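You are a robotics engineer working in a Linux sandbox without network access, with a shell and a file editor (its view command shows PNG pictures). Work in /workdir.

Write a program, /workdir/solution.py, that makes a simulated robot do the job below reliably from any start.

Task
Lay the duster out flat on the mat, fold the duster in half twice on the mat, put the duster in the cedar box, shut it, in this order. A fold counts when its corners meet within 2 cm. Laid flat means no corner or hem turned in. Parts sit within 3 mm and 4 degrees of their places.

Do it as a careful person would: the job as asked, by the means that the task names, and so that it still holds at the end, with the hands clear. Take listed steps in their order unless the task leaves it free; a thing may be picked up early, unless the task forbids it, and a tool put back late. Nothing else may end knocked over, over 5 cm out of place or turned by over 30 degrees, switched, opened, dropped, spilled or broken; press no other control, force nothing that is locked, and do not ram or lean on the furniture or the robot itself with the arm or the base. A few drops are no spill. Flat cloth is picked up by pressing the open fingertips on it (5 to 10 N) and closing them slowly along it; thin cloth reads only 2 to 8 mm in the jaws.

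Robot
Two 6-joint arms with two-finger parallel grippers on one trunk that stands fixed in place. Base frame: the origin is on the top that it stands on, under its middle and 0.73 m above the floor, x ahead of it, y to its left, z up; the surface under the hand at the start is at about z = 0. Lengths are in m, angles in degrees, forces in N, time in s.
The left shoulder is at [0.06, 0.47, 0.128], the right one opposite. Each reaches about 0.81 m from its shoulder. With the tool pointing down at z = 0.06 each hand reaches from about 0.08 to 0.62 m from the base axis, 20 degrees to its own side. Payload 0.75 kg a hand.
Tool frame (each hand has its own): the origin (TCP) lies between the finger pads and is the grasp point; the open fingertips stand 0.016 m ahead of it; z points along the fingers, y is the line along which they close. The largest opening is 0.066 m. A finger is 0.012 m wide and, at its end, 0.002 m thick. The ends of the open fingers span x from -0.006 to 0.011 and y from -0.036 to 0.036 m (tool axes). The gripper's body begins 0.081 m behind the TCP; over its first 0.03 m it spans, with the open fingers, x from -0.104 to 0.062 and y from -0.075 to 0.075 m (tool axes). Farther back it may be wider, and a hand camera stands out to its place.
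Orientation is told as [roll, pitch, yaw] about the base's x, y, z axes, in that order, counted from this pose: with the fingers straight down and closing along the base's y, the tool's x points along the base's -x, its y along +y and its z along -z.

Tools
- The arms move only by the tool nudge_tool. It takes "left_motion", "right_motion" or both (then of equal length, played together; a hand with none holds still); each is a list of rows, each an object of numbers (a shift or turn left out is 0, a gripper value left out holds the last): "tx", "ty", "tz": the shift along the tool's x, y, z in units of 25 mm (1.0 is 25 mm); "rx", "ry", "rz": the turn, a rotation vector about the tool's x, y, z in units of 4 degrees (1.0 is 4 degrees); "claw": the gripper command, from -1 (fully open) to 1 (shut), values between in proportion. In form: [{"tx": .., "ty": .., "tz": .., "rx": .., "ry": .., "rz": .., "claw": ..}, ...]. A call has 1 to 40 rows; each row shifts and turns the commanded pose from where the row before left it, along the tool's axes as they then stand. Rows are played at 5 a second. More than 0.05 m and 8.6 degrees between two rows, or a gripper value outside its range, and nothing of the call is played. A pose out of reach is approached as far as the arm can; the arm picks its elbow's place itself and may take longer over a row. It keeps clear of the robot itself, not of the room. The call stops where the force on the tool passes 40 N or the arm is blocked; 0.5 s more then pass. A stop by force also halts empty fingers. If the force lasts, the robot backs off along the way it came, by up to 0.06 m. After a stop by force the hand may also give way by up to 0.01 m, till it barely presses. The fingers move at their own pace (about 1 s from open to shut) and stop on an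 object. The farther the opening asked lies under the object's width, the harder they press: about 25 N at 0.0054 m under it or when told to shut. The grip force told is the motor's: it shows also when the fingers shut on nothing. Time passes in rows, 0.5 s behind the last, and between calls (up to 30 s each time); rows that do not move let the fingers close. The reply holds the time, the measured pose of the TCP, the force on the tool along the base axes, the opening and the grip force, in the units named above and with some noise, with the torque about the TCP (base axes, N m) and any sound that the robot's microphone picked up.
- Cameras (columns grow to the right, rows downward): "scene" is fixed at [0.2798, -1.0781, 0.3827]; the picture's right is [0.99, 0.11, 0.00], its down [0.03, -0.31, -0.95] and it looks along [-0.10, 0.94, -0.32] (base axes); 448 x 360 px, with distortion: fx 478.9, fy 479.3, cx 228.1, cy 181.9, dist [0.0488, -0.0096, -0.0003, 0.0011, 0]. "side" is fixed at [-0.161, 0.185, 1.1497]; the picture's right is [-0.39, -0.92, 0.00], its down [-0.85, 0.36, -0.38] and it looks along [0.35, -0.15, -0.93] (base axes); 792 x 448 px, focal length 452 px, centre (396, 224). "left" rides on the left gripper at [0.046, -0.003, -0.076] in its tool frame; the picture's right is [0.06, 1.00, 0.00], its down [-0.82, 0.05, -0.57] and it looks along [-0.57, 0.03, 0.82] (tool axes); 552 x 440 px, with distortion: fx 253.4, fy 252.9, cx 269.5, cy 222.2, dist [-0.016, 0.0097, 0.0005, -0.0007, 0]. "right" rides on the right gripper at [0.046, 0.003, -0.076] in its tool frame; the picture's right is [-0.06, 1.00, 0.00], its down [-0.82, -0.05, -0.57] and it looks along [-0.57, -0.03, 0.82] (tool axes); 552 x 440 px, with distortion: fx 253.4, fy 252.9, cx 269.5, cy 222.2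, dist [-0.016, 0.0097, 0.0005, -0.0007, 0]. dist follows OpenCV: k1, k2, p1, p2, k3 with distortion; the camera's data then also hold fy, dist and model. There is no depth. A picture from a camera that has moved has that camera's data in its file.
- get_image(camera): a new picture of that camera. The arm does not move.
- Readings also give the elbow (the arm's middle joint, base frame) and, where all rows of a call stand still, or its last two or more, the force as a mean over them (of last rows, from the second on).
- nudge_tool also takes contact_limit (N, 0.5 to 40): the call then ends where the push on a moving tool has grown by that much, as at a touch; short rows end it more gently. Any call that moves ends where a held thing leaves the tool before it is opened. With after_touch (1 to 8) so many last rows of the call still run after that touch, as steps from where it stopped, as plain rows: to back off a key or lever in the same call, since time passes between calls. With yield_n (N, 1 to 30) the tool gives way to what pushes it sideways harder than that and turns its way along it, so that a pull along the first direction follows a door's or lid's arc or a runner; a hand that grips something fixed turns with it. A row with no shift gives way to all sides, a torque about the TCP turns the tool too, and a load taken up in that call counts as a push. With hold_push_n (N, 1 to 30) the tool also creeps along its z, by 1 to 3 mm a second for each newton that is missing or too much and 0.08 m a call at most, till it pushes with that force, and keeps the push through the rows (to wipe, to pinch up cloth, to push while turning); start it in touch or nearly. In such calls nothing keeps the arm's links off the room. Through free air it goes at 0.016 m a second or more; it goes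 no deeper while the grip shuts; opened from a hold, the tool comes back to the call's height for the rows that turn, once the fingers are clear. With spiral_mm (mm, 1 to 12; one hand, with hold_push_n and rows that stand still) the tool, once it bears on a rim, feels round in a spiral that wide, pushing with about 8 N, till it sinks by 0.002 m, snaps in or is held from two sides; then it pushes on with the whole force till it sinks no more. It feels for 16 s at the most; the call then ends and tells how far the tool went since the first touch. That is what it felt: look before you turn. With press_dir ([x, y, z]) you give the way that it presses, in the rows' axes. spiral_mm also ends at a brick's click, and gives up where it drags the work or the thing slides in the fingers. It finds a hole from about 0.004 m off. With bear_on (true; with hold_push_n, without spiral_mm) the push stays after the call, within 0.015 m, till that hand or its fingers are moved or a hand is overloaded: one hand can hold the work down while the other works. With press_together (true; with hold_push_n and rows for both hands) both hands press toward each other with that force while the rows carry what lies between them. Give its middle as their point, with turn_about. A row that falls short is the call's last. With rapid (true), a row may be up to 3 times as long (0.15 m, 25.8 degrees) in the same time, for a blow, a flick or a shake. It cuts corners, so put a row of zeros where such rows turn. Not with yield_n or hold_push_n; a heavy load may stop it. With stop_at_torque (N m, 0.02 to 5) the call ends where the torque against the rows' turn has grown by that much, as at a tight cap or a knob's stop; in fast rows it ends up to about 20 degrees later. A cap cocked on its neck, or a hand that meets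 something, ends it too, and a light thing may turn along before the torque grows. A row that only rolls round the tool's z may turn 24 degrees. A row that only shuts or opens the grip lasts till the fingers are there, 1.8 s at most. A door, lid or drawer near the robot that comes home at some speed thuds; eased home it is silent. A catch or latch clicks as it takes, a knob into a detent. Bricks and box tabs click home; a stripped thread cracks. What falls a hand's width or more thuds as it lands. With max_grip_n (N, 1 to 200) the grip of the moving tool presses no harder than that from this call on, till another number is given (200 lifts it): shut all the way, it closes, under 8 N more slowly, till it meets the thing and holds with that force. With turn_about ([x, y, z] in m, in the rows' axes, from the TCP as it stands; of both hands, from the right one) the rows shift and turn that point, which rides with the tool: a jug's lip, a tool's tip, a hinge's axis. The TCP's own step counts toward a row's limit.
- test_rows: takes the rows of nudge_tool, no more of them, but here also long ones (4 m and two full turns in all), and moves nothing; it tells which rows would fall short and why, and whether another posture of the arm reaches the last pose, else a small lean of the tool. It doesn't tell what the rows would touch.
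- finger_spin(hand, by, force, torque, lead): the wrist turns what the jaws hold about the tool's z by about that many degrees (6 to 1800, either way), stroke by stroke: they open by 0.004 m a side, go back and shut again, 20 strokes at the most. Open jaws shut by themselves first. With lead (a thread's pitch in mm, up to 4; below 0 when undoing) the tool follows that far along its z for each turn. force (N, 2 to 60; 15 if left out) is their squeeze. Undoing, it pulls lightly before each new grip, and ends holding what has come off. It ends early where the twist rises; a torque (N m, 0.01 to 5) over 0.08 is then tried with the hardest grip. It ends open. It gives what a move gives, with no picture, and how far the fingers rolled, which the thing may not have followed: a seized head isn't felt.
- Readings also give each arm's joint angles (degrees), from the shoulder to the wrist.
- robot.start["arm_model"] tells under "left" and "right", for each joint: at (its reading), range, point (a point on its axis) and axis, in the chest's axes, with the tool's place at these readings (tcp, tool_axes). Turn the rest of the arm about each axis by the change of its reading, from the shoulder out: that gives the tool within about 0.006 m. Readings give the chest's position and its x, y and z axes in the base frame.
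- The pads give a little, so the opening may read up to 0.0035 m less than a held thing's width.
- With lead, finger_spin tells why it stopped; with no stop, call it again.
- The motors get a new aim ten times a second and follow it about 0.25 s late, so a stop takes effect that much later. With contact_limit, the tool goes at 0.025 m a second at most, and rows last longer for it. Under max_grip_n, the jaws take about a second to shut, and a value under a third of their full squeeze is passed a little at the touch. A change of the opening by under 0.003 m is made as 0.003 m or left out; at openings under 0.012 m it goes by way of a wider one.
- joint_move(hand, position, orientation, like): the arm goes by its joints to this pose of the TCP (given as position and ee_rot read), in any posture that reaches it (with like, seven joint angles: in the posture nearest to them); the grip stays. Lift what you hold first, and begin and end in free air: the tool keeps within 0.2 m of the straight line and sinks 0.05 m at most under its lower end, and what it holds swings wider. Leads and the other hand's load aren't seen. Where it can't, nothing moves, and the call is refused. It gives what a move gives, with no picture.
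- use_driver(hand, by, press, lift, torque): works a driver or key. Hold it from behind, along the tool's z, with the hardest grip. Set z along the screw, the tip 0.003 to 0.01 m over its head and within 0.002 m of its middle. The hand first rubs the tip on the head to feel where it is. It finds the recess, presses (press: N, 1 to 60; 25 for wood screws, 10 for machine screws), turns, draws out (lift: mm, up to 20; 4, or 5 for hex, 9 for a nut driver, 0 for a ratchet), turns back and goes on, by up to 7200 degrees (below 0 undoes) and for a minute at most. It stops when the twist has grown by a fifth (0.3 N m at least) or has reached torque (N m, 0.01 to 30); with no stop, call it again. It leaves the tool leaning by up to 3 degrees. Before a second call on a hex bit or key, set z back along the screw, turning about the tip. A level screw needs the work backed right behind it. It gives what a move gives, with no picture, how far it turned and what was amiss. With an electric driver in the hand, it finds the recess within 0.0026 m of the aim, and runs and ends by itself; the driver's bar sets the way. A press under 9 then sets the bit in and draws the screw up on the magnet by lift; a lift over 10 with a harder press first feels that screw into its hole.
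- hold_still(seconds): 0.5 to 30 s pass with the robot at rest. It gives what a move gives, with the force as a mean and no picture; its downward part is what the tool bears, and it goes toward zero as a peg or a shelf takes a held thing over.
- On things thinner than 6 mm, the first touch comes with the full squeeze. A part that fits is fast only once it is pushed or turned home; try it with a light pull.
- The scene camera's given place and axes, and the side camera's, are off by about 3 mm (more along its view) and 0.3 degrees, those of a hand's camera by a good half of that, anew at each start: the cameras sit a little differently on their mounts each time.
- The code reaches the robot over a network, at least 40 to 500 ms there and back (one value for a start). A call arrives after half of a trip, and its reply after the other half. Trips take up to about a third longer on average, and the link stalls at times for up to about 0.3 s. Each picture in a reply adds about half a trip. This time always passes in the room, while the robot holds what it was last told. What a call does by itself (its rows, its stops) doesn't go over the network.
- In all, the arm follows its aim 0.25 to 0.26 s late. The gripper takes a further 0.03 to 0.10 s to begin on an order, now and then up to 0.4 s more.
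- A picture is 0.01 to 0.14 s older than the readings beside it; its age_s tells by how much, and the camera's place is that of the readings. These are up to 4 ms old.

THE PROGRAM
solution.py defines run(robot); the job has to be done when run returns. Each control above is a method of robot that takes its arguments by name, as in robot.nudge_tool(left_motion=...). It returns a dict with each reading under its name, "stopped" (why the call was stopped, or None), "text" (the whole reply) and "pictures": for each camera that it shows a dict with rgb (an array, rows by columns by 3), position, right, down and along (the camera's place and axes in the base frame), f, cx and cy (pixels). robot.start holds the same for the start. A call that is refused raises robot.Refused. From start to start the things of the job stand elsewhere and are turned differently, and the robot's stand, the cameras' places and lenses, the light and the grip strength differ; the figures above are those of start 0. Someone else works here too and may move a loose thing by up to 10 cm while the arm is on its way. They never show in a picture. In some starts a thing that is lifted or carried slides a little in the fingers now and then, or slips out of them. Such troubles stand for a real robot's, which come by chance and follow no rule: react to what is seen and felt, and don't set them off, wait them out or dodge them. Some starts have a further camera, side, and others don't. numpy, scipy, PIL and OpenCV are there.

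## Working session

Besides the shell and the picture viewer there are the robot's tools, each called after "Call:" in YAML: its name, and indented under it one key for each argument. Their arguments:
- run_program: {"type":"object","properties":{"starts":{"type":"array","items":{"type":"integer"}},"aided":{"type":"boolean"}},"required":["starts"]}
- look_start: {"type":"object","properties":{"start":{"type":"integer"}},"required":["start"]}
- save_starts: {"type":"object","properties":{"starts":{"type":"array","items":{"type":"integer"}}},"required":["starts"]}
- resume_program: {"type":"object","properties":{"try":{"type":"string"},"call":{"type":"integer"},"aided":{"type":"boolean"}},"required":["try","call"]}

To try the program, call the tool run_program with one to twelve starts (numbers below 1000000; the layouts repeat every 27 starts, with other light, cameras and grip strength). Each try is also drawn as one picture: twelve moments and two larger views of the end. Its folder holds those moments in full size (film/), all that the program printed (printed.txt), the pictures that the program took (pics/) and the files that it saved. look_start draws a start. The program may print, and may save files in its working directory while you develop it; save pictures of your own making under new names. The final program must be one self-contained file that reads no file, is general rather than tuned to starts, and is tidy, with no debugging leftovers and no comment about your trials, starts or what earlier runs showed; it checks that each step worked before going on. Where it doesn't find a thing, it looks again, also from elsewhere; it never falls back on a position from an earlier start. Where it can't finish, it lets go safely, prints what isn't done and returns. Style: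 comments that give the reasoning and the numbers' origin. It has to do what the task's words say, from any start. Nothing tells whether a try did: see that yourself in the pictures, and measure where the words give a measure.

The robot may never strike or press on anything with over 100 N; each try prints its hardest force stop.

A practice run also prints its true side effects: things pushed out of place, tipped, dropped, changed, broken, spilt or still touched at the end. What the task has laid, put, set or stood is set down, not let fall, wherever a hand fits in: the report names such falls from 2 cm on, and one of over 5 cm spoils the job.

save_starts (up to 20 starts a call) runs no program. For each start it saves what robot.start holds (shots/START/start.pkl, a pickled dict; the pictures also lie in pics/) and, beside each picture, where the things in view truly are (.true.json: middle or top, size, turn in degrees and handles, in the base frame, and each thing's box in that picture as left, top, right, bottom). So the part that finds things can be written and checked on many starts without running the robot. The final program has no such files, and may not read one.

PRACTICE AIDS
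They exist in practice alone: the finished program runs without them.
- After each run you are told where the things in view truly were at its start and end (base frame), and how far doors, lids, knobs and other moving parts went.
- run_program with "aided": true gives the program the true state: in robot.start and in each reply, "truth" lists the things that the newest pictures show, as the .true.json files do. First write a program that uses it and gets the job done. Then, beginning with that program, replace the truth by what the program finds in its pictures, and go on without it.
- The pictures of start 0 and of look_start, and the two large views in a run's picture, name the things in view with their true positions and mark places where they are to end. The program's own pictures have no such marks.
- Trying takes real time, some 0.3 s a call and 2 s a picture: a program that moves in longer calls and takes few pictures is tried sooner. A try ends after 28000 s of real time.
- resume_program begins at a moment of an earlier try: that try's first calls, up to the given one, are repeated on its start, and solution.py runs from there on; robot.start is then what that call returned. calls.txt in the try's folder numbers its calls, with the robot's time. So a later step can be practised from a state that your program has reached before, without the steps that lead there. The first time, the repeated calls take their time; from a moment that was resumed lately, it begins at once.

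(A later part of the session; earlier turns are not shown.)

```bash
cd /workdir; for s in 24 25 26 27 28 29; do echo "=== $s"; grep -E "QUAD|ACT|STEP|TROUBLE|STOP|CRASH" runs/060_start$s/log.txt | cut -c1-230; done
```

```text
=== 24
QUAD 1 start t49 #39 open 0.31 mid [311, -500] sides [139, 233, 127, 179] diag [263, 222] blunt [18, 53, 11, 21] tip [146, 101, 118, 167] stray 36 true sides [89, 193, 188, 61] diag [234, 106] open 0.32 top 0.05 z[5, 8, 1, 1]
ACT corner True [24] t80 #49
QUAD 2 corner t90 #60 open 0.51 mid [230, -234] sides [151, 273, 203, 318] diag [314, 370] blunt [108, 3, 1, 14] tip [166, 105, 112, 105] stray 81 true sides [164, 270, 219, 178] diag [358, 53] open 0.52 top 0.03 z[1, 1, 1, 1]
ACT ends True [24, 26] t122 #74
QUAD 3 ends t134 #84 open 0.58 mid [388, -113] sides [240, 312, 64, 274] diag [277, 355] blunt [7, 2, 2, 3] tip [121, 120, 140, 108] stray 23 true sides [193, 251, 216, 273] diag [374, 81] open 0.56 top 0.029 z[3, 9, 1, 1]
ACT hem True [24, 29] t168 #99
QUAD 4 hem t181 #110 open 1.03 mid [207, -142] sides [269, 269, 275, 274] diag [380, 389] blunt [1, 2, 4, 4] tip [114, 105, 116, 105] stray 3 true sides [274, 268, 270, 275] diag [388, 380] open 1.0 top 0.007 z[2, 5, 1, 1]
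QUAD 5 hem t190 #119 open 1.03 mid [207, -143] sides [269, 268, 274, 276] diag [378, 391] blunt [1, 4, 3, 5] tip [115, 117, 113, 105] stray 4 true sides [274, 268, 270, 275] diag [388, 380] open 1.0 top 0.007 z[2, 5, 1, 1]
STEP F1 t190 #119
ACT F1 True [26, 26] t229 #134
QUAD 6 F1 t242 #140 open 0.52 mid [217, -109] sides [277, 138, 271, 137] diag [306, 306] blunt [5, 6, 3, 3] tip [117, 118, 105, 105] stray 4 true sides [6, 270, 7, 273] diag [276, 267] open 0.52 top 0.011 z[3, 5, 1, 1]
STEP F2 t242 #140
 #152 t265.1 l 15 [0.2203, -0.0594, 0.0293] [-0.2, -34.1, -90.5] F [-1.77, 3.6, 10.49] w 0.0128 0.0  STOP stopped in row 11 (left hand): the held thing left the tool; the commanded pose is now the measured one 
 #152 t265.1 r 15 [0.2345, -0.1734, 0.0306] [4.5, -49.6, 75.3] F [-1.39, -0.09, 9.1] w 0.0124 0.1  STOP stopped in row 11 (left hand): the held thing left the tool; the commanded pose is now the measured one 
ACT F2 True [32, 44] t280 #159
QUAD 7 F2 t289 #165 open 0.28 mid [260, -111] sides [144, 132, 142, 153] diag [203, 201] blunt [12, 2, 1, 6] tip [136, 117, 115, 116] stray 8 true sides [6, 16, 26, 37] diag [13, 36] open 0.28 top 0.022 z[1, 1, 1, 2]
STEP stow t289 #165
ACT beak True 0.0043 [-19, -13, 10] t304 #175
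QUAD 8 box t320 #181 open 0.27 mid [300, 207] sides [138, 133, 136, 156] diag [206, 192] blunt [14, 3, 4, 4] tip [111, 114, 114, 107] stray 9 true sides [2, 21, 22, 37] diag [19, 38] open 0.29 top 0.034 z[19, 18, 19, 19]
STEP shut t320 #181
ACT knob True 0.027 t337 #192
 #193 t339.1 l 16 [0.0741, 0.2009, 0.1167] [-3.2, 0.1, -43.9] F [-0.1, 0.9, -1.4] w 0.0 20.6  STOP stopped in row 6 (left hand): the held thing left the tool; the commanded pose is now the measured one 
ACT knob True 0.027 t364 #209
=== 25
QUAD 1 start t48 #36 open 0.34 mid [284, -431] sides [142, 286, 130, 185] diag [261, 274] blunt [10, 61, 45, 19] tip [138, 110, 116, 171] stray 42 true sides [86, 199, 195, 55] diag [225, 118] open 0.34 top 0.051 z[6, 8, 1, 1]
ACT corner True [19] t81 #47
QUAD 2 corner t91 #58 open 0.37 mid [269, -217] sides [182, 322, 117, 218] diag [249, 353] blunt [50, 17, 11, 55] tip [128, 87, 131, 145] stray 52 true sides [143, 219, 207, 186] diag [324, 43] open 0.39 top 0.036 z[3, 1, 4, 4]
ACT ends True [31, 25] t132 #74
QUAD 3 ends t140 #80 open 0.38 mid [387, -140] sides [59, 312, 177, 319] diag [310, 353] blunt [3, 28, 28, 84] tip [155, 123, 118, 116] stray 64 true sides [71, 250, 248, 99] diag [317, 41] open 0.36 top 0.035 z[1, 1, 11, 11]
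ACT corner True [19] t178 #92
QUAD 4 corner t189 #103 open 0.37 mid [281, -230] sides [94, 294, 121, 359] diag [300, 381] blunt [11, 50, 11, 13] tip [140, 132, 134, 99] stray 43 true sides [204, 168, 199, 171] diag [370, 40] open 0.38 top 0.04 z[1, 1, 5, 5]
 #114 t216.3 l 13 [0.2516, -0.0796, 0.0178] [1.5, -1.4, -84.1] F [-1.02, 4.7, 7.42] w 0.0081 0.0  STOP stopped in row 9 (right hand): the held thing left the tool; the commanded pose is now the measured one 
 #114 t216.3 r 13 [0.2801, -0.3585, 0.0181] [-0.8, -3.0, 90.9] F [-0.18, 0.07, 11.42] w 0.009 0.7  STOP stopped in row 9 (right hand): the held thing left the tool; the commanded pose is now the measured one 
ACT ends True [34, 25] t230 #118
QUAD 5 ends t239 #127 open 0.38 mid [395, -107] sides [229, 385, 26, 278] diag [255, 399] blunt [7, 18, 14, 40] tip [145, 95, 115, 115] stray 315 true sides [195, 239, 221, 198] diag [367, 18] open 0.38 top 0.033 z[1, 2, 14, 14]
ACT corner True [22] t274 #138
QUAD 6 corner t285 #149 open 0.39 mid [244, -202] sides [116, 379, 156, 229] diag [350, 298] blunt [57, 2, 26, 32] tip [172, 86, 105, 171] stray 50 true sides [169, 203, 196, 191] diag [371, 60] open 0.4 top 0.028 z[16, 16, 15, 1]
 #162 t308.9 l 13 [0.2987, -0.0601, 0.0183] [1.8, -1.6, -97.4] F [0.0, -0.14, 6.95] w 0.0223 0.1  STOP stopped in row 6 (right hand): the held thing left the tool; the commanded pose is now the measured one 
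 #162 t308.9 r 13 [0.263, -0.339, 0.0167] [1.4, -2.5, 77.8] F [-3.46, -1.39, 16.63] w 0.0229 0.0  STOP stopped in row 6 (right hand): the held thing left the tool; the commanded pose is now the measured one 
 #163 t310.6 l 7 [0.2993, -0.0594, 0.0185] [2.1, -1.6, -97.3] F [3.59, -7.27, 7.68] w 0.0034 11.0  STOP stopped in row 4 (right hand): the force on the tool passed its limit at 40 N (the readings are from after the 
 #163 t310.6 r 7 [0.2633, -0.3384, 0.0168] [1.1, -2.4, 78.4] F [-8.53, -2.79, 23.35] w 0.0031 9.9  STOP stopped in row 4 (right hand): the force on the tool passed its limit at 40 N (the readings are from after the 
ACT ends True [28, 25] t320 #167
QUAD 7 ends t329 #176 open 0.48 mid [352, -147] sides [186, 378, 151, 314] diag [403, 362] blunt [115, 15, 15, 71] tip [172, 136, 82, 165] stray 82 true sides [244, 222, 214, 234] diag [377, 16] open 0.48 top 0.027 z[14, 6, 20, 20
ACT hem True [28, 25] t365 #191
QUAD 8 hem t380 #202 open 0.83 mid [244, -102] sides [263, 174, 295, 281] diag [308, 399] blunt [7, 11, 3, 20] tip [138, 110, 136, 141] stray 10 true sides [253, 258, 128, 256] diag [379, 214] open 0.81 top 0.021 z[14, 9, 10, 1]
ACT hem True [25, 25] t422 #220
QUAD 9 hem t435 #231 open 1.02 mid [205, -141] sides [272, 269, 272, 274] diag [387, 382] blunt [7, 6, 8, 1] tip [106, 116, 124, 117] stray 6 true sides [264, 268, 273, 273] diag [381, 381] open 0.99 top 0.011 z[3, 1, 1, 11]
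QUAD 10 hem t445 #240 open 1.02 mid [204, -141] sides [272, 269, 269, 275] diag [385, 382] blunt [6, 4, 5, 1] tip [108, 105, 114, 117] stray 5 true sides [264, 268, 273, 273] diag [381, 381] open 0.99 top 0.011 z[3, 1, 1, 11]
STEP F1 t445 #240
ACT F1 True [22, 22] t476 #255
QUAD 11 F1 t489 #261 open 0.52 mid [211, -114] sides [273, 135, 274, 136] diag [307, 304] blunt [6, 6, 4, 4] tip [132, 117, 117, 117] stray 5 true sides [6, 264, 4, 270] diag [269, 264] open 0.51 top 0.014 z[11, 2, 2, 5]
QUAD 12 F1 t491 #264 open 0.53 mid [212, -114] sides [276, 137, 276, 137] diag [309, 307] blunt [6, 7, 4, 4] tip [134, 120, 117, 117] stray 5 true sides [6, 264, 4, 270] diag [269, 264] open 0.51 top 0.014 z[11, 2, 2, 5]
ACT corner True [22] t533 #275
QUAD 13 corner t544 #286 open 0.53 mid [260, -206] sides [154, 399, 183, 335] diag [428, 375] blunt [0, 106, 108, 7] tip [117, 174, 169, 148] stray 75 true sides [195, 208, 225, 210] diag [370, 36] open 0.53 top 0.023 z[6, 6, 1, 1
=== 26
QUAD 1 start t44 #36 open 0.36 mid [309, -457] sides [153, 190, 154, 210] diag [222, 279] blunt [38, 10, 34, 17] tip [162, 120, 121, 112] stray 32 true sides [87, 233, 207, 75] diag [264, 119] open 0.36 top 0.05 z[1, 3, 3, 2]
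ACT corner True [27] t79 #46
QUAD 2 corner t87 #54 open 0.57 mid [272, -208] sides [133, 338, 158, 330] diag [313, 409] blunt [29, 21, 23, 50] tip [160, 89, 147, 172] stray 29 true sides [195, 187, 149, 230] diag [379, 50] open 0.57 top 0.037 z[14, 14, 1, 1]
ACT ends True [27, 27] t113 #65
QUAD 3 ends t122 #74 open 0.55 mid [380, -183] sides [262, 11, 422, 314] diag [263, 414] blunt [5, 3, 14, 45] tip [119, 64, 64, 129] stray 15 true sides [224, 274, 269, 268] diag [389, 44] open 0.55 top 0.02 z[5, 3, 3, 1]
ACT hem True [27, 23] t151 #86
QUAD 4 hem t165 #97 open 1.03 mid [207, -152] sides [274, 267, 274, 276] diag [381, 390] blunt [4, 3, 3, 2] tip [108, 103, 117, 105] stray 3 true sides [276, 272, 273, 274] diag [392, 383] open 1.0 top 0.006 z[4, 5, 1, 1]
QUAD 5 hem t176 #109 open 1.04 mid [207, -151] sides [275, 270, 272, 276] diag [381, 392] blunt [3, 5, 1, 2] tip [108, 95, 105, 115] stray 3 true sides [276, 272, 273, 274] diag [392, 383] open 1.0 top 0.006 z[4, 5, 1, 1]
STEP F1 t176 #109
ACT F1 True [23, 27] t208 #123
QUAD 6 F1 t222 #129 open 0.53 mid [211, -118] sides [276, 136, 275, 137] diag [309, 306] blunt [3, 4, 1, 2] tip [105, 127, 105, 114] stray 3 true sides [6, 273, 8, 273] diag [278, 269] open 0.51 top 0.014 z[3, 6, 1, 1]
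QUAD 7 F1 t224 #132 open 0.53 mid [212, -118] sides [278, 137, 276, 138] diag [310, 308] blunt [3, 4, 1, 2] tip [105, 127, 115, 105] stray 3 true sides [6, 273, 8, 273] diag [278, 269] open 0.51 top 0.014 z[3, 6, 1, 1]
ACT corner True [19] t260 #142
QUAD 8 corner t272 #153 open 0.59 mid [289, -254] sides [147, 256, 247, 278] diag [370, 274] blunt [11, 43, 19, 30] tip [97, 172, 127, 111] stray 39 true sides [148, 175, 206, 258] diag [52, 334] open 0.57 top 0.036 z[1, 1, 2, 1]
ACT ends True [23, 27] t307 #169
QUAD 9 ends t317 #178 open 0.51 mid [353, -114] sides [236, 338, 91, 191] diag [272, 313] blunt [1, 14, 17, 3] tip [99, 87, 100, 148] stray 16 true sides [179, 263, 222, 262] diag [92, 331] open 0.49 top 0.029 z[1, 10, 7, 7]
ACT corner True [34] t349 #189
QUAD 10 corner t360 #200 open 0.29 mid [260, -271] sides [106, 216, 134, 260] diag [248, 282] blunt [83, 4, 7, 14] tip [162, 94, 133, 113] stray 55 true sides [76, 193, 195, 113] diag [119, 87] open 0.27 top 0.037 z[4, 3, 1, 1]
ACT ends True [27, 23] t397 #216
QUAD 11 ends t407 #225 open 0.36 mid [390, -131] sides [178, 225, 178, 271] diag [274, 332] blunt [2, 115, 5, 58] tip [72, 180, 130, 122] stray 78 true sides [141, 263, 206, 99] diag [122, 97] open 0.36 top 0.026 z[6, 6, 7, 6]
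ACT corner True [30] t434 #236
QUAD 12 corner t445 #247 open 0.37 mid [241, -274] sides [152, 233, 207, 197] diag [283, 273] blunt [68, 2, 47, 25] tip [104, 100, 100, 151] stray 77 true sides [202, 156, 79, 228] diag [149, 177] open 0.35 top 0.037 z[7, 19, 2, 7
 #256 t461.2 r 13 [0.2646, -0.3628, 0.016] [-0.4, -0.2, 76.1] F [-2.89, -1.03, 17.96] w 0.016 3.2  STOP stopped in row 7 (right hand): the held thing left the tool; the commanded pose is now the measured one 
ACT corner True [129] t474 #260
QUAD 13 corner t484 #271 open 0.46 mid [261, -235] sides [177, 340, 127, 279] diag [356, 328] blunt [7, 111, 24, 11] tip [108, 167, 107, 146] stray 71 true sides [178, 231, 125, 187] diag [62, 342] open 0.45 top 0.039 z[9, 2, 1, 1
=== 27
QUAD 1 start t50 #39 open 0.35 mid [327, -468] sides [141, 225, 184, 156] diag [279, 213] blunt [2, 13, 35, 29] tip [56, 112, 108, 132] stray 26 true sides [71, 214, 223, 117] diag [270, 135] open 0.36 top 0.054 z[25, 23, 3, 18]
ACT corner True [28] t82 #49
QUAD 2 corner t93 #60 open 0.56 mid [282, -195] sides [179, 348, 169, 360] diag [414, 374] blunt [37, 99, 91, 18] tip [101, 167, 172, 145] stray 76 true sides [220, 198, 160, 234] diag [385, 47] open 0.57 top 0.032 z[14, 14, 1, 1]
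 #70 t112.0 l 13 [0.247, -0.0883, 0.0174] [0.1, -1.7, -77.9] F [0.49, -0.73, 6.83] w 0.0146 0.1  STOP stopped in row 8 (right hand): the held thing left the tool; the commanded pose is now the measured one 
 #70 t112.0 r 13 [0.2812, -0.3552, 0.0158] [-0.4, 0.8, 101.0] F [-2.67, -1.6, 16.45] w 0.0112 0.6  STOP stopped in row 8 (right hand): the held thing left the tool; the commanded pose is now the measured one 
ACT ends True [22, 19] t121 #74
QUAD 3 ends t131 #83 open 0.52 mid [350, -149] sides [146, 384, 192, 301] diag [420, 335] blunt [104, 13, 27, 57] tip [159, 69, 151, 171] stray 74 true sides [229, 239, 232, 258] diag [382, 29] open 0.52 top 0.033 z[1, 12, 1, 1]
ACT corner True [15] t166 #94
QUAD 4 corner t178 #105 open 0.42 mid [281, -209] sides [100, 344, 114, 371] diag [353, 391] blunt [53, 3, 20, 48] tip [113, 82, 172, 166] stray 43 true sides [202, 187, 206, 212] diag [376, 42] open 0.45 top 0.04 z[7, 7, 1, 1]
 #115 t195.8 l 13 [0.3637, -0.1058, 0.0218] [1.9, -31.9, -106.1] F [-2.54, 4.14, 8.0] w 0.0325 0.1  STOP stopped in row 4 (right hand): the held thing left the tool; the commanded pose is now the measured one 
 #115 t195.8 r 13 [0.262, -0.357, 0.0156] [-0.7, 0.5, 72.2] F [-3.37, -2.84, 18.55] w 0.0322 0.4  STOP stopped in row 4 (right hand): the held thing left the tool; the commanded pose is now the measured one 
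 #116 t198.2 l 9 [0.3628, -0.1059, 0.0219] [2.0, -31.7, -106.8] F [-7.74, 10.33, 6.73] w 0.0124 0.3  STOP stopped in row 4 (right hand): the held thing left the tool; the commanded pose is now the measured one 
 #116 t198.2 r 9 [0.2604, -0.3565, 0.0156] [-0.8, 0.4, 72.4] F [-4.31, -2.37, 20.12] w 0.0115 2.9  STOP stopped in row 4 (right hand): the held thing left the tool; the commanded pose is now the measured one 
ACT ends True [25, 19] t208 #120
QUAD 5 ends t218 #129 open 0.56 mid [391, -172] sides [256, 45, 364, 309] diag [261, 398] blunt [11, 3, 24, 35] tip [136, 113, 168, 125] stray 25 true sides [227, 242, 248, 268] diag [373, 43] open 0.56 top 0.03 z[9, 1, 1, 1]
ACT hem True [25, 25] t249 #141
QUAD 6 hem t264 #152 open 1.01 mid [202, -140] sides [272, 268, 268, 270] diag [377, 385] blunt [6, 2, 4, 0] tip [105, 103, 106, 97] stray 4 true sides [273, 267, 272, 272] diag [392, 374] open 0.98 top 0.01 z[10, 2, 2, 1]
QUAD 7 hem t276 #164 open 1.01 mid [203, -140] sides [272, 266, 268, 272] diag [377, 386] blunt [4, 2, 2, 1] tip [105, 108, 96, 100] stray 3 true sides [273, 267, 272, 272] diag [392, 374] open 0.98 top 0.01 z[10, 2, 2, 1]
STEP F1 t276 #164
 #173 t294.2 l 11 [0.2007, -0.0331, 0.0203] [0.8, -15.1, -90.1] F [0.04, -0.45, 8.84] w 0.005 0.1  STOP stopped in row 8 (right hand): the held thing left the tool; the commanded pose is now the measured one 
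 #173 t294.2 r 11 [0.2084, -0.2558, 0.018] [-0.5, -13.0, 89.2] F [-1.24, -1.0, 11.51] w 0.0043 0.1  STOP stopped in row 8 (right hand): the held thing left the tool; the commanded pose is now the measured one 
ACT F1 True [25, 25] t306 #180
QUAD 8 F1 t319 #189 open 0.52 mid [216, -108] sides [275, 135, 274, 134] diag [306, 306] blunt [2, 8, 2, 2] tip [93, 134, 103, 114] stray 7 true sides [7, 271, 13, 267] diag [278, 260] open 0.52 top 0.018 z[2, 1, 1, 1]
QUAD 9 F1 t325 #195 open 0.53 mid [216, -106] sides [277, 143, 274, 131] diag [312, 303] blunt [4, 8, 2, 1] tip [107, 131, 107, 105] stray 5 true sides [7, 271, 13, 267] diag [278, 260] open 0.52 top 0.018 z[2, 1, 1, 1]
ACT corner True [28] t362 #206
QUAD 10 corner t374 #217 open 0.47 mid [276, -204] sides [157, 339, 130, 367] diag [382, 379] blunt [122, 2, 47, 34] tip [167, 113, 170, 109] stray 74 true sides [168, 245, 181, 206] diag [375, 67] open 0.47 top 0.029 z[1, 1, 2, 2
 #230 t395.8 l 12 [0.3398, -0.0664, 0.026] [1.2, -11.5, -103.5] F [0.1, -0.39, 1.51] w 0.0251 0.1  STOP stopped in row 5 (right hand): the held thing left the tool; the commanded pose is now the measured one 
 #230 t395.8 r 12 [0.2687, -0.3534, 0.0159] [-0.3, 0.4, 76.1] F [-4.04, -2.3, 13.83] w 0.0236 0.0  STOP stopped in row 5 (right hand): the held thing left the tool; the commanded pose is now the measured one 
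 #231 t402.9 l 8 [0.34, -0.0659, 0.0217] [1.4, -11.5, -103.1] F [8.31, -14.32, 0.09] w 0.0087 0.0  STOP stopped in row 4 (right hand): the held thing left the tool; the commanded pose is now the measured one 
 #231 t402.9 r 8 [0.2699, -0.354, 0.0158] [-0.8, 0.4, 75.9] F [-6.54, -0.4, 17.07] w 0.0068 0.1  STOP stopped in row 4 (right hand): the held thing left the tool; the commanded pose is now the measured one 
ACT ends True [15, 22] t417 #235
QUAD 11 ends t427 #244 open 0.56 mid [339, -144] sides [182, 389, 171, 389] diag [429, 424] blunt [120, 5, 10, 114] tip [172, 112, 85, 170] stray 83 true sides [240, 250, 244, 254] diag [386, 15] open 0.55 top 0.018 z[1, 1, 16, 16
ACT hem True [28, 40] t459 #256
QUAD 12 hem t472 #267 open 0.59 mid [205, -160] sides [176, 408, 281, 202] diag [444, 279] blunt [112, 8, 31, 2] tip [168, 116, 110, 128] stray 83 true sides [255, 257, 237, 255] diag [389, 21] open 0.58 top 0.015 z[1, 1, 4, 1]
ACT hem True [40, 28] t508 #282
QUAD 13 hem t524 #293 open 0.97 mid [202, -134] sides [276, 271, 255, 268] diag [392, 364] blunt [4, 3, 3, 40] tip [105, 117, 117, 132] stray 37 true sides [232, 217, 271, 272] diag [390, 300] open 0.94 top 0.022 z[1, 5, 7, 13]
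=== 28
QUAD 1 start t45 #36 open 0.30 mid [317, -489] sides [132, 239, 131, 188] diag [245, 254] blunt [18, 65, 21, 33] tip [158, 116, 135, 173] stray 51 true sides [79, 207, 166, 105] diag [243, 130] open 0.3 top 0.052 z[11, 21, 7, 7]
ACT corner True [21] t77 #46
QUAD 2 corner t87 #57 open 0.38 mid [260, -253] sides [104, 320, 138, 258] diag [303, 317] blunt [27, 26, 42, 2] tip [135, 98, 131, 117] stray 39 true sides [85, 254, 171, 145] diag [308, 83] open 0.38 top 0.042 z[1, 1, 3, 3]
ACT ends True [28, 32] t122 #73
QUAD 3 ends t132 #82 open 0.35 mid [375, -133] sides [104, 301, 161, 263] diag [294, 323] blunt [40, 12, 1, 93] tip [158, 69, 96, 166] stray 65 true sides [92, 216, 204, 150] diag [301, 69] open 0.35 top 0.04 z[26, 26, 1, 1]
ACT corner True [24] t161 #94
QUAD 4 corner t172 #102 open 0.41 mid [263, -224] sides [124, 376, 147, 266] diag [304, 374] blunt [34, 19, 38, 43] tip [155, 90, 172, 177] stray 33 true sides [132, 239, 194, 174] diag [368, 46] open 0.41 top 0.034 z[6, 6, 1, 1]
 #110 t187.2 l 13 [0.3094, -0.124, 0.0201] [1.4, -20.7, -99.8] F [3.18, -6.46, 7.2] w 0.0367 0.2  STOP stopped in row 3 (right hand): the held thing left the tool; the commanded pose is now the measured one 
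 #110 t187.2 r 13 [0.2726, -0.3815, 0.0163] [0.4, 0.6, 85.5] F [-1.52, -1.11, 13.03] w 0.0367 0.1  STOP stopped in row 3 (right hand): the held thing left the tool; the commanded pose is now the measured one 
 #111 t189.0 l 10 [0.3072, -0.1238, 0.0202] [0.7, -21.2, -99.7] F [10.48, -21.19, 3.41] w 0.0227 0.1  STOP stopped in row 3 (right hand): the held thing left the tool; the commanded pose is now the measured one 
 #111 t189.0 r 10 [0.2699, -0.3808, 0.0162] [0.8, 0.8, 85.3] F [-0.81, -3.14, 13.94] w 0.0224 0.1  STOP stopped in row 3 (right hand): the held thing left the tool; the commanded pose is now the measured one 
ACT ends True [18, 21] t199 #115
QUAD 5 ends t208 #124 open 0.57 mid [349, -146] sides [243, 351, 114, 397] diag [430, 388] blunt [148, 1, 17, 45] tip [154, 84, 135, 162] stray 96 true sides [189, 250, 238, 268] diag [379, 80] open 0.57 top 0.029 z[13, 13, 1, 1]
ACT hem True [21, 24] t239 #136
QUAD 6 hem t252 #147 open 1.02 mid [205, -144] sides [267, 264, 275, 276] diag [377, 388] blunt [5, 2, 3, 1] tip [103, 98, 117, 105] stray 4 true sides [271, 267, 267, 272] diag [393, 368] open 0.98 top 0.012 z[12, 11, 9, 1]
QUAD 7 hem t263 #159 open 1.02 mid [205, -143] sides [267, 266, 274, 275] diag [376, 389] blunt [5, 0, 4, 2] tip [124, 93, 127, 105] stray 4 true sides [271, 267, 267, 272] diag [393, 368] open 0.98 top 0.012 z[12, 11, 9, 1]
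STEP F1 t263 #159
ACT F1 True [21, 24] t296 #173
QUAD 8 F1 t310 #179 open 0.53 mid [215, -112] sides [282, 136, 271, 138] diag [308, 309] blunt [4, 9, 1, 4] tip [117, 135, 103, 129] stray 6 true sides [14, 270, 17, 270] diag [285, 256] open 0.51 top 0.017 z[1, 1, 1, 1]
STEP F2 t310 #179
ACT F2 True [35, 32] t349 #197
QUAD 9 F2 t359 #203 open 0.27 mid [255, -106] sides [150, 131, 130, 148] diag [204, 190] blunt [12, 3, 10, 4] tip [114, 115, 135, 117] stray 7 true sides [26, 22, 50, 40] diag [11, 51] open 0.26 top 0.024 z[8, 1, 1, 1]
STEP stow t359 #203
ACT beak True 0.0038 [-15, -14, 17] t374 #213
QUAD 10 box t389 #219 open 0.30 mid [296, 217] sides [172, 137, 131, 179] diag [235, 197] blunt [45, 4, 9, 10] tip [105, 127, 148, 115] stray 30 true sides [22, 21, 62, 38] diag [28, 59] open 0.3 top 0.048 z[25, 18, 26, 26]
QUAD 11 box t394 #222 open 0.33 mid [303, 217] sides [185, 143, 139, 188] diag [248, 209] blunt [48, 6, 7, 14] tip [99, 126, 143, 126] stray 32 true sides [22, 21, 62, 38] diag [28, 59] open 0.3 top 0.048 z[25, 18, 26, 26]
ACT fetch True [18] t427 #235
QUAD 12 fetch t442 #248 open 0.40 mid [264, -63] sides [106, 310, 108, 343] diag [371, 314] blunt [20, 33, 53, 9] tip [110, 179, 157, 115] stray 35 true sides [178, 188, 164, 203] diag [360, 71] open 0.41 top 0.029 z[1, 1, 29, 29]
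ACT corner True [32] t469 #259
QUAD 13 corner t480 #270 open 0.43 mid [264, -183] sides [285, 148, 75, 393] diag [396, 194] blunt [41, 2, 16, 17] tip [101, 169, 158, 159] stray 28 true sides [188, 182, 211, 225] diag [369, 130] open 0.44 top 0.034 z[4, 8, 1, 1]
 #279 t498.4 l 13 [0.2282, -0.0833, 0.0188] [-0.2, -0.4, -87.7] F [-0.22, -0.53, 7.61] w 0.0178 0.3  STOP stopped in row 7 (right hand): the held thing left the tool; the commanded pose is now the measured one 
 #279 t498.4 r 13 [0.2653, -0.3709, 0.0162] [0.7, 0.6, 98.2] F [-2.13, -1.47, 17.36] w 0.0185 0.0  STOP stopped in row 7 (right hand): the held thing left the tool; the commanded pose is now the measured one 
ACT ends True [21, 28] t509 #283
QUAD 14 ends t518 #292 open 0.38 mid [369, -146] sides [209, 386, 91, 302] diag [390, 326] blunt [117, 24, 19, 17] tip [165, 101, 126, 170] stray 81 true sides [204, 257, 189, 217] diag [378, 73] open 0.4 top 0.031 z[10, 9, 1, 1]
ACT corner True [32] t557 #303
QUAD 15 corner t567 #314 open 0.37 mid [282, -208] sides [97, 241, 154, 363] diag [321, 316] blunt [1, 31, 36, 20] tip [122, 151, 150, 131] stray 36 true sides [205, 154, 174, 224] diag [359, 84] open 0.37 top 0.036 z[1, 1, 1, 1]
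=== 29
QUAD 1 start t42 #36 open 0.37 mid [338, -461] sides [126, 178, 183, 253] diag [236, 286] blunt [14, 16, 38, 43] tip [124, 140, 100, 115] stray 32 true sides [79, 230, 182, 64] diag [218, 132] open 0.36 top 0.051 z[1, 1, 1, 1]
ACT corner True [27] t74 #47
QUAD 2 corner t84 #58 open 0.46 mid [270, -220] sides [209, 355, 77, 367] diag [414, 348] blunt [131, 2, 24, 28] tip [169, 99, 101, 179] stray 76 true sides [179, 171, 190, 263] diag [340, 114] open 0.47 top 0.029 z[1, 26, 6, 6]
ACT ends True [27, 27] t116 #72
QUAD 3 ends t125 #81 open 0.51 mid [372, -147] sides [186, 379, 167, 321] diag [369, 412] blunt [85, 15, 6, 116] tip [172, 119, 66, 164] stray 85 true sides [271, 240, 230, 273] diag [387, 11] open 0.51 top 0.019 z[8, 3, 6, 6]
ACT hem True [41, 39] t158 #96
QUAD 4 hem t170 #107 open 0.47 mid [164, -220] sides [218, 384, 256, 170] diag [416, 256] blunt [137, 27, 19, 2] tip [168, 125, 71, 135] stray 92 true sides [268, 222, 220, 265] diag [378, 4] open 0.49 top 0.029 z[1, 14, 4, 4]
ACT hem True [30, 37] t204 #121
QUAD 5 hem t218 #132 open 0.49 mid [114, -137] sides [337, 409, 136, 109] diag [190, 429] blunt [33, 43, 15, 90] tip [168, 103, 62, 168] stray 70 true sides [268, 221, 225, 259] diag [371, 9] open 0.5 top 0.022 z[2, 16, 1, 1]
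ACT hem True [57, 19] t248 #146
QUAD 6 hem t261 #157 open 0.50 mid [127, -102] sides [199, 386, 255, 105] diag [338, 268] blunt [56, 18, 16, 1] tip [168, 111, 63, 105] stray 51 true sides [258, 236, 237, 260] diag [372, 3] open 0.5 top 0.019 z[1, 15, 5, 1]
 #166 t277.4 l 13 [0.2956, -0.0383, 0.0182] [-1.9, -0.9, -139.8] F [0.63, -2.23, 10.0] w 0.0298 0.1  STOP stopped in row 4 (right hand): the held thing left the tool; the commanded pose is now the measured one 
 #166 t277.4 r 13 [0.0665, -0.2371, 0.0146] [-1.9, 0.3, 43.5] F [0.18, -0.5, 15.44] w 0.0322 0.0  STOP stopped in row 4 (right hand): the held thing left the tool; the commanded pose is now the measured one 
ACT ends True [24, 24] t289 #170
QUAD 7 ends t298 #179 open 0.50 mid [361, -168] sides [178, 378, 211, 259] diag [416, 315] blunt [120, 13, 14, 42] tip [172, 102, 69, 172] stray 85 true sides [260, 241, 238, 246] diag [380, 16] open 0.5 top 0.026 z[15, 15, 2, 14]
 #187 t314.2 r 13 [0.3019, -0.146, 0.0176] [-1.3, -0.1, 3.2] F [-0.88, -1.24, 9.68] w 0.0047 0.0  STOP stopped in row 10 (right hand): the held thing left the tool; the commanded pose is now the measured one 
ACT corner True [16] t325 #191
QUAD 8 corner t333 #199 open 0.39 mid [294, -204] sides [65, 287, 219, 366] diag [275, 411] blunt [1, 38, 2, 123] tip [145, 111, 111, 104] stray 58 true sides [114, 115, 219, 248] diag [35, 314] open 0.39 top 0.036 z[3, 3, 9, 9]
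 #207 t347.4 l 12 [0.3529, -0.0981, 0.0219] [-2.5, -20.1, -92.8] F [2.32, -3.2, 6.33] w 0.0286 0.4  STOP stopped in row 4 (right hand): the held thing left the tool; the commanded pose is now the measured one 
 #207 t347.4 r 12 [0.2835, -0.3271, 0.016] [0.4, 1.0, 90.6] F [-0.66, -0.33, 12.16] w 0.0282 2.6  STOP stopped in row 4 (right hand): the held thing left the tool; the commanded pose is now the measured one 
 #208 t349.4 l 8 [0.3495, -0.0978, 0.022] [-2.4, -19.9, -92.6] F [4.45, -7.35, 4.76] w 0.0043 0.4  STOP stopped in row 5 (left hand): the held thing left the tool; the commanded pose is now the measured one 
 #208 t349.4 r 8 [0.2827, -0.3273, 0.0159] [0.4, 1.2, 90.7] F [-1.53, 0.09, 10.87] w 0.0044 0.1  STOP stopped in row 5 (left hand): the held thing left the tool; the commanded pose is now the measured one 
ACT ends True [16, 23] t358 #212
QUAD 9 ends t367 #221 open 0.48 mid [410, -129] sides [224, 259, 234, 224] diag [338, 326] blunt [2, 1, 141, 24] tip [95, 105, 170, 118] stray 97 true sides [135, 217, 231, 244] diag [82, 306] open 0.46 top 0.034 z[5, 2, 4, 4]
ACT hem True [27, 12] t400 #236
QUAD 10 hem t412 #247 open 0.78 mid [195, -126] sides [261, 213, 278, 200] diag [339, 340] blunt [2, 2, 10, 9] tip [76, 117, 141, 99] stray 9 true sides [251, 208, 269, 195] diag [321, 337] open 0.75 top 0.033 z[7, 1, 1, 15]
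```

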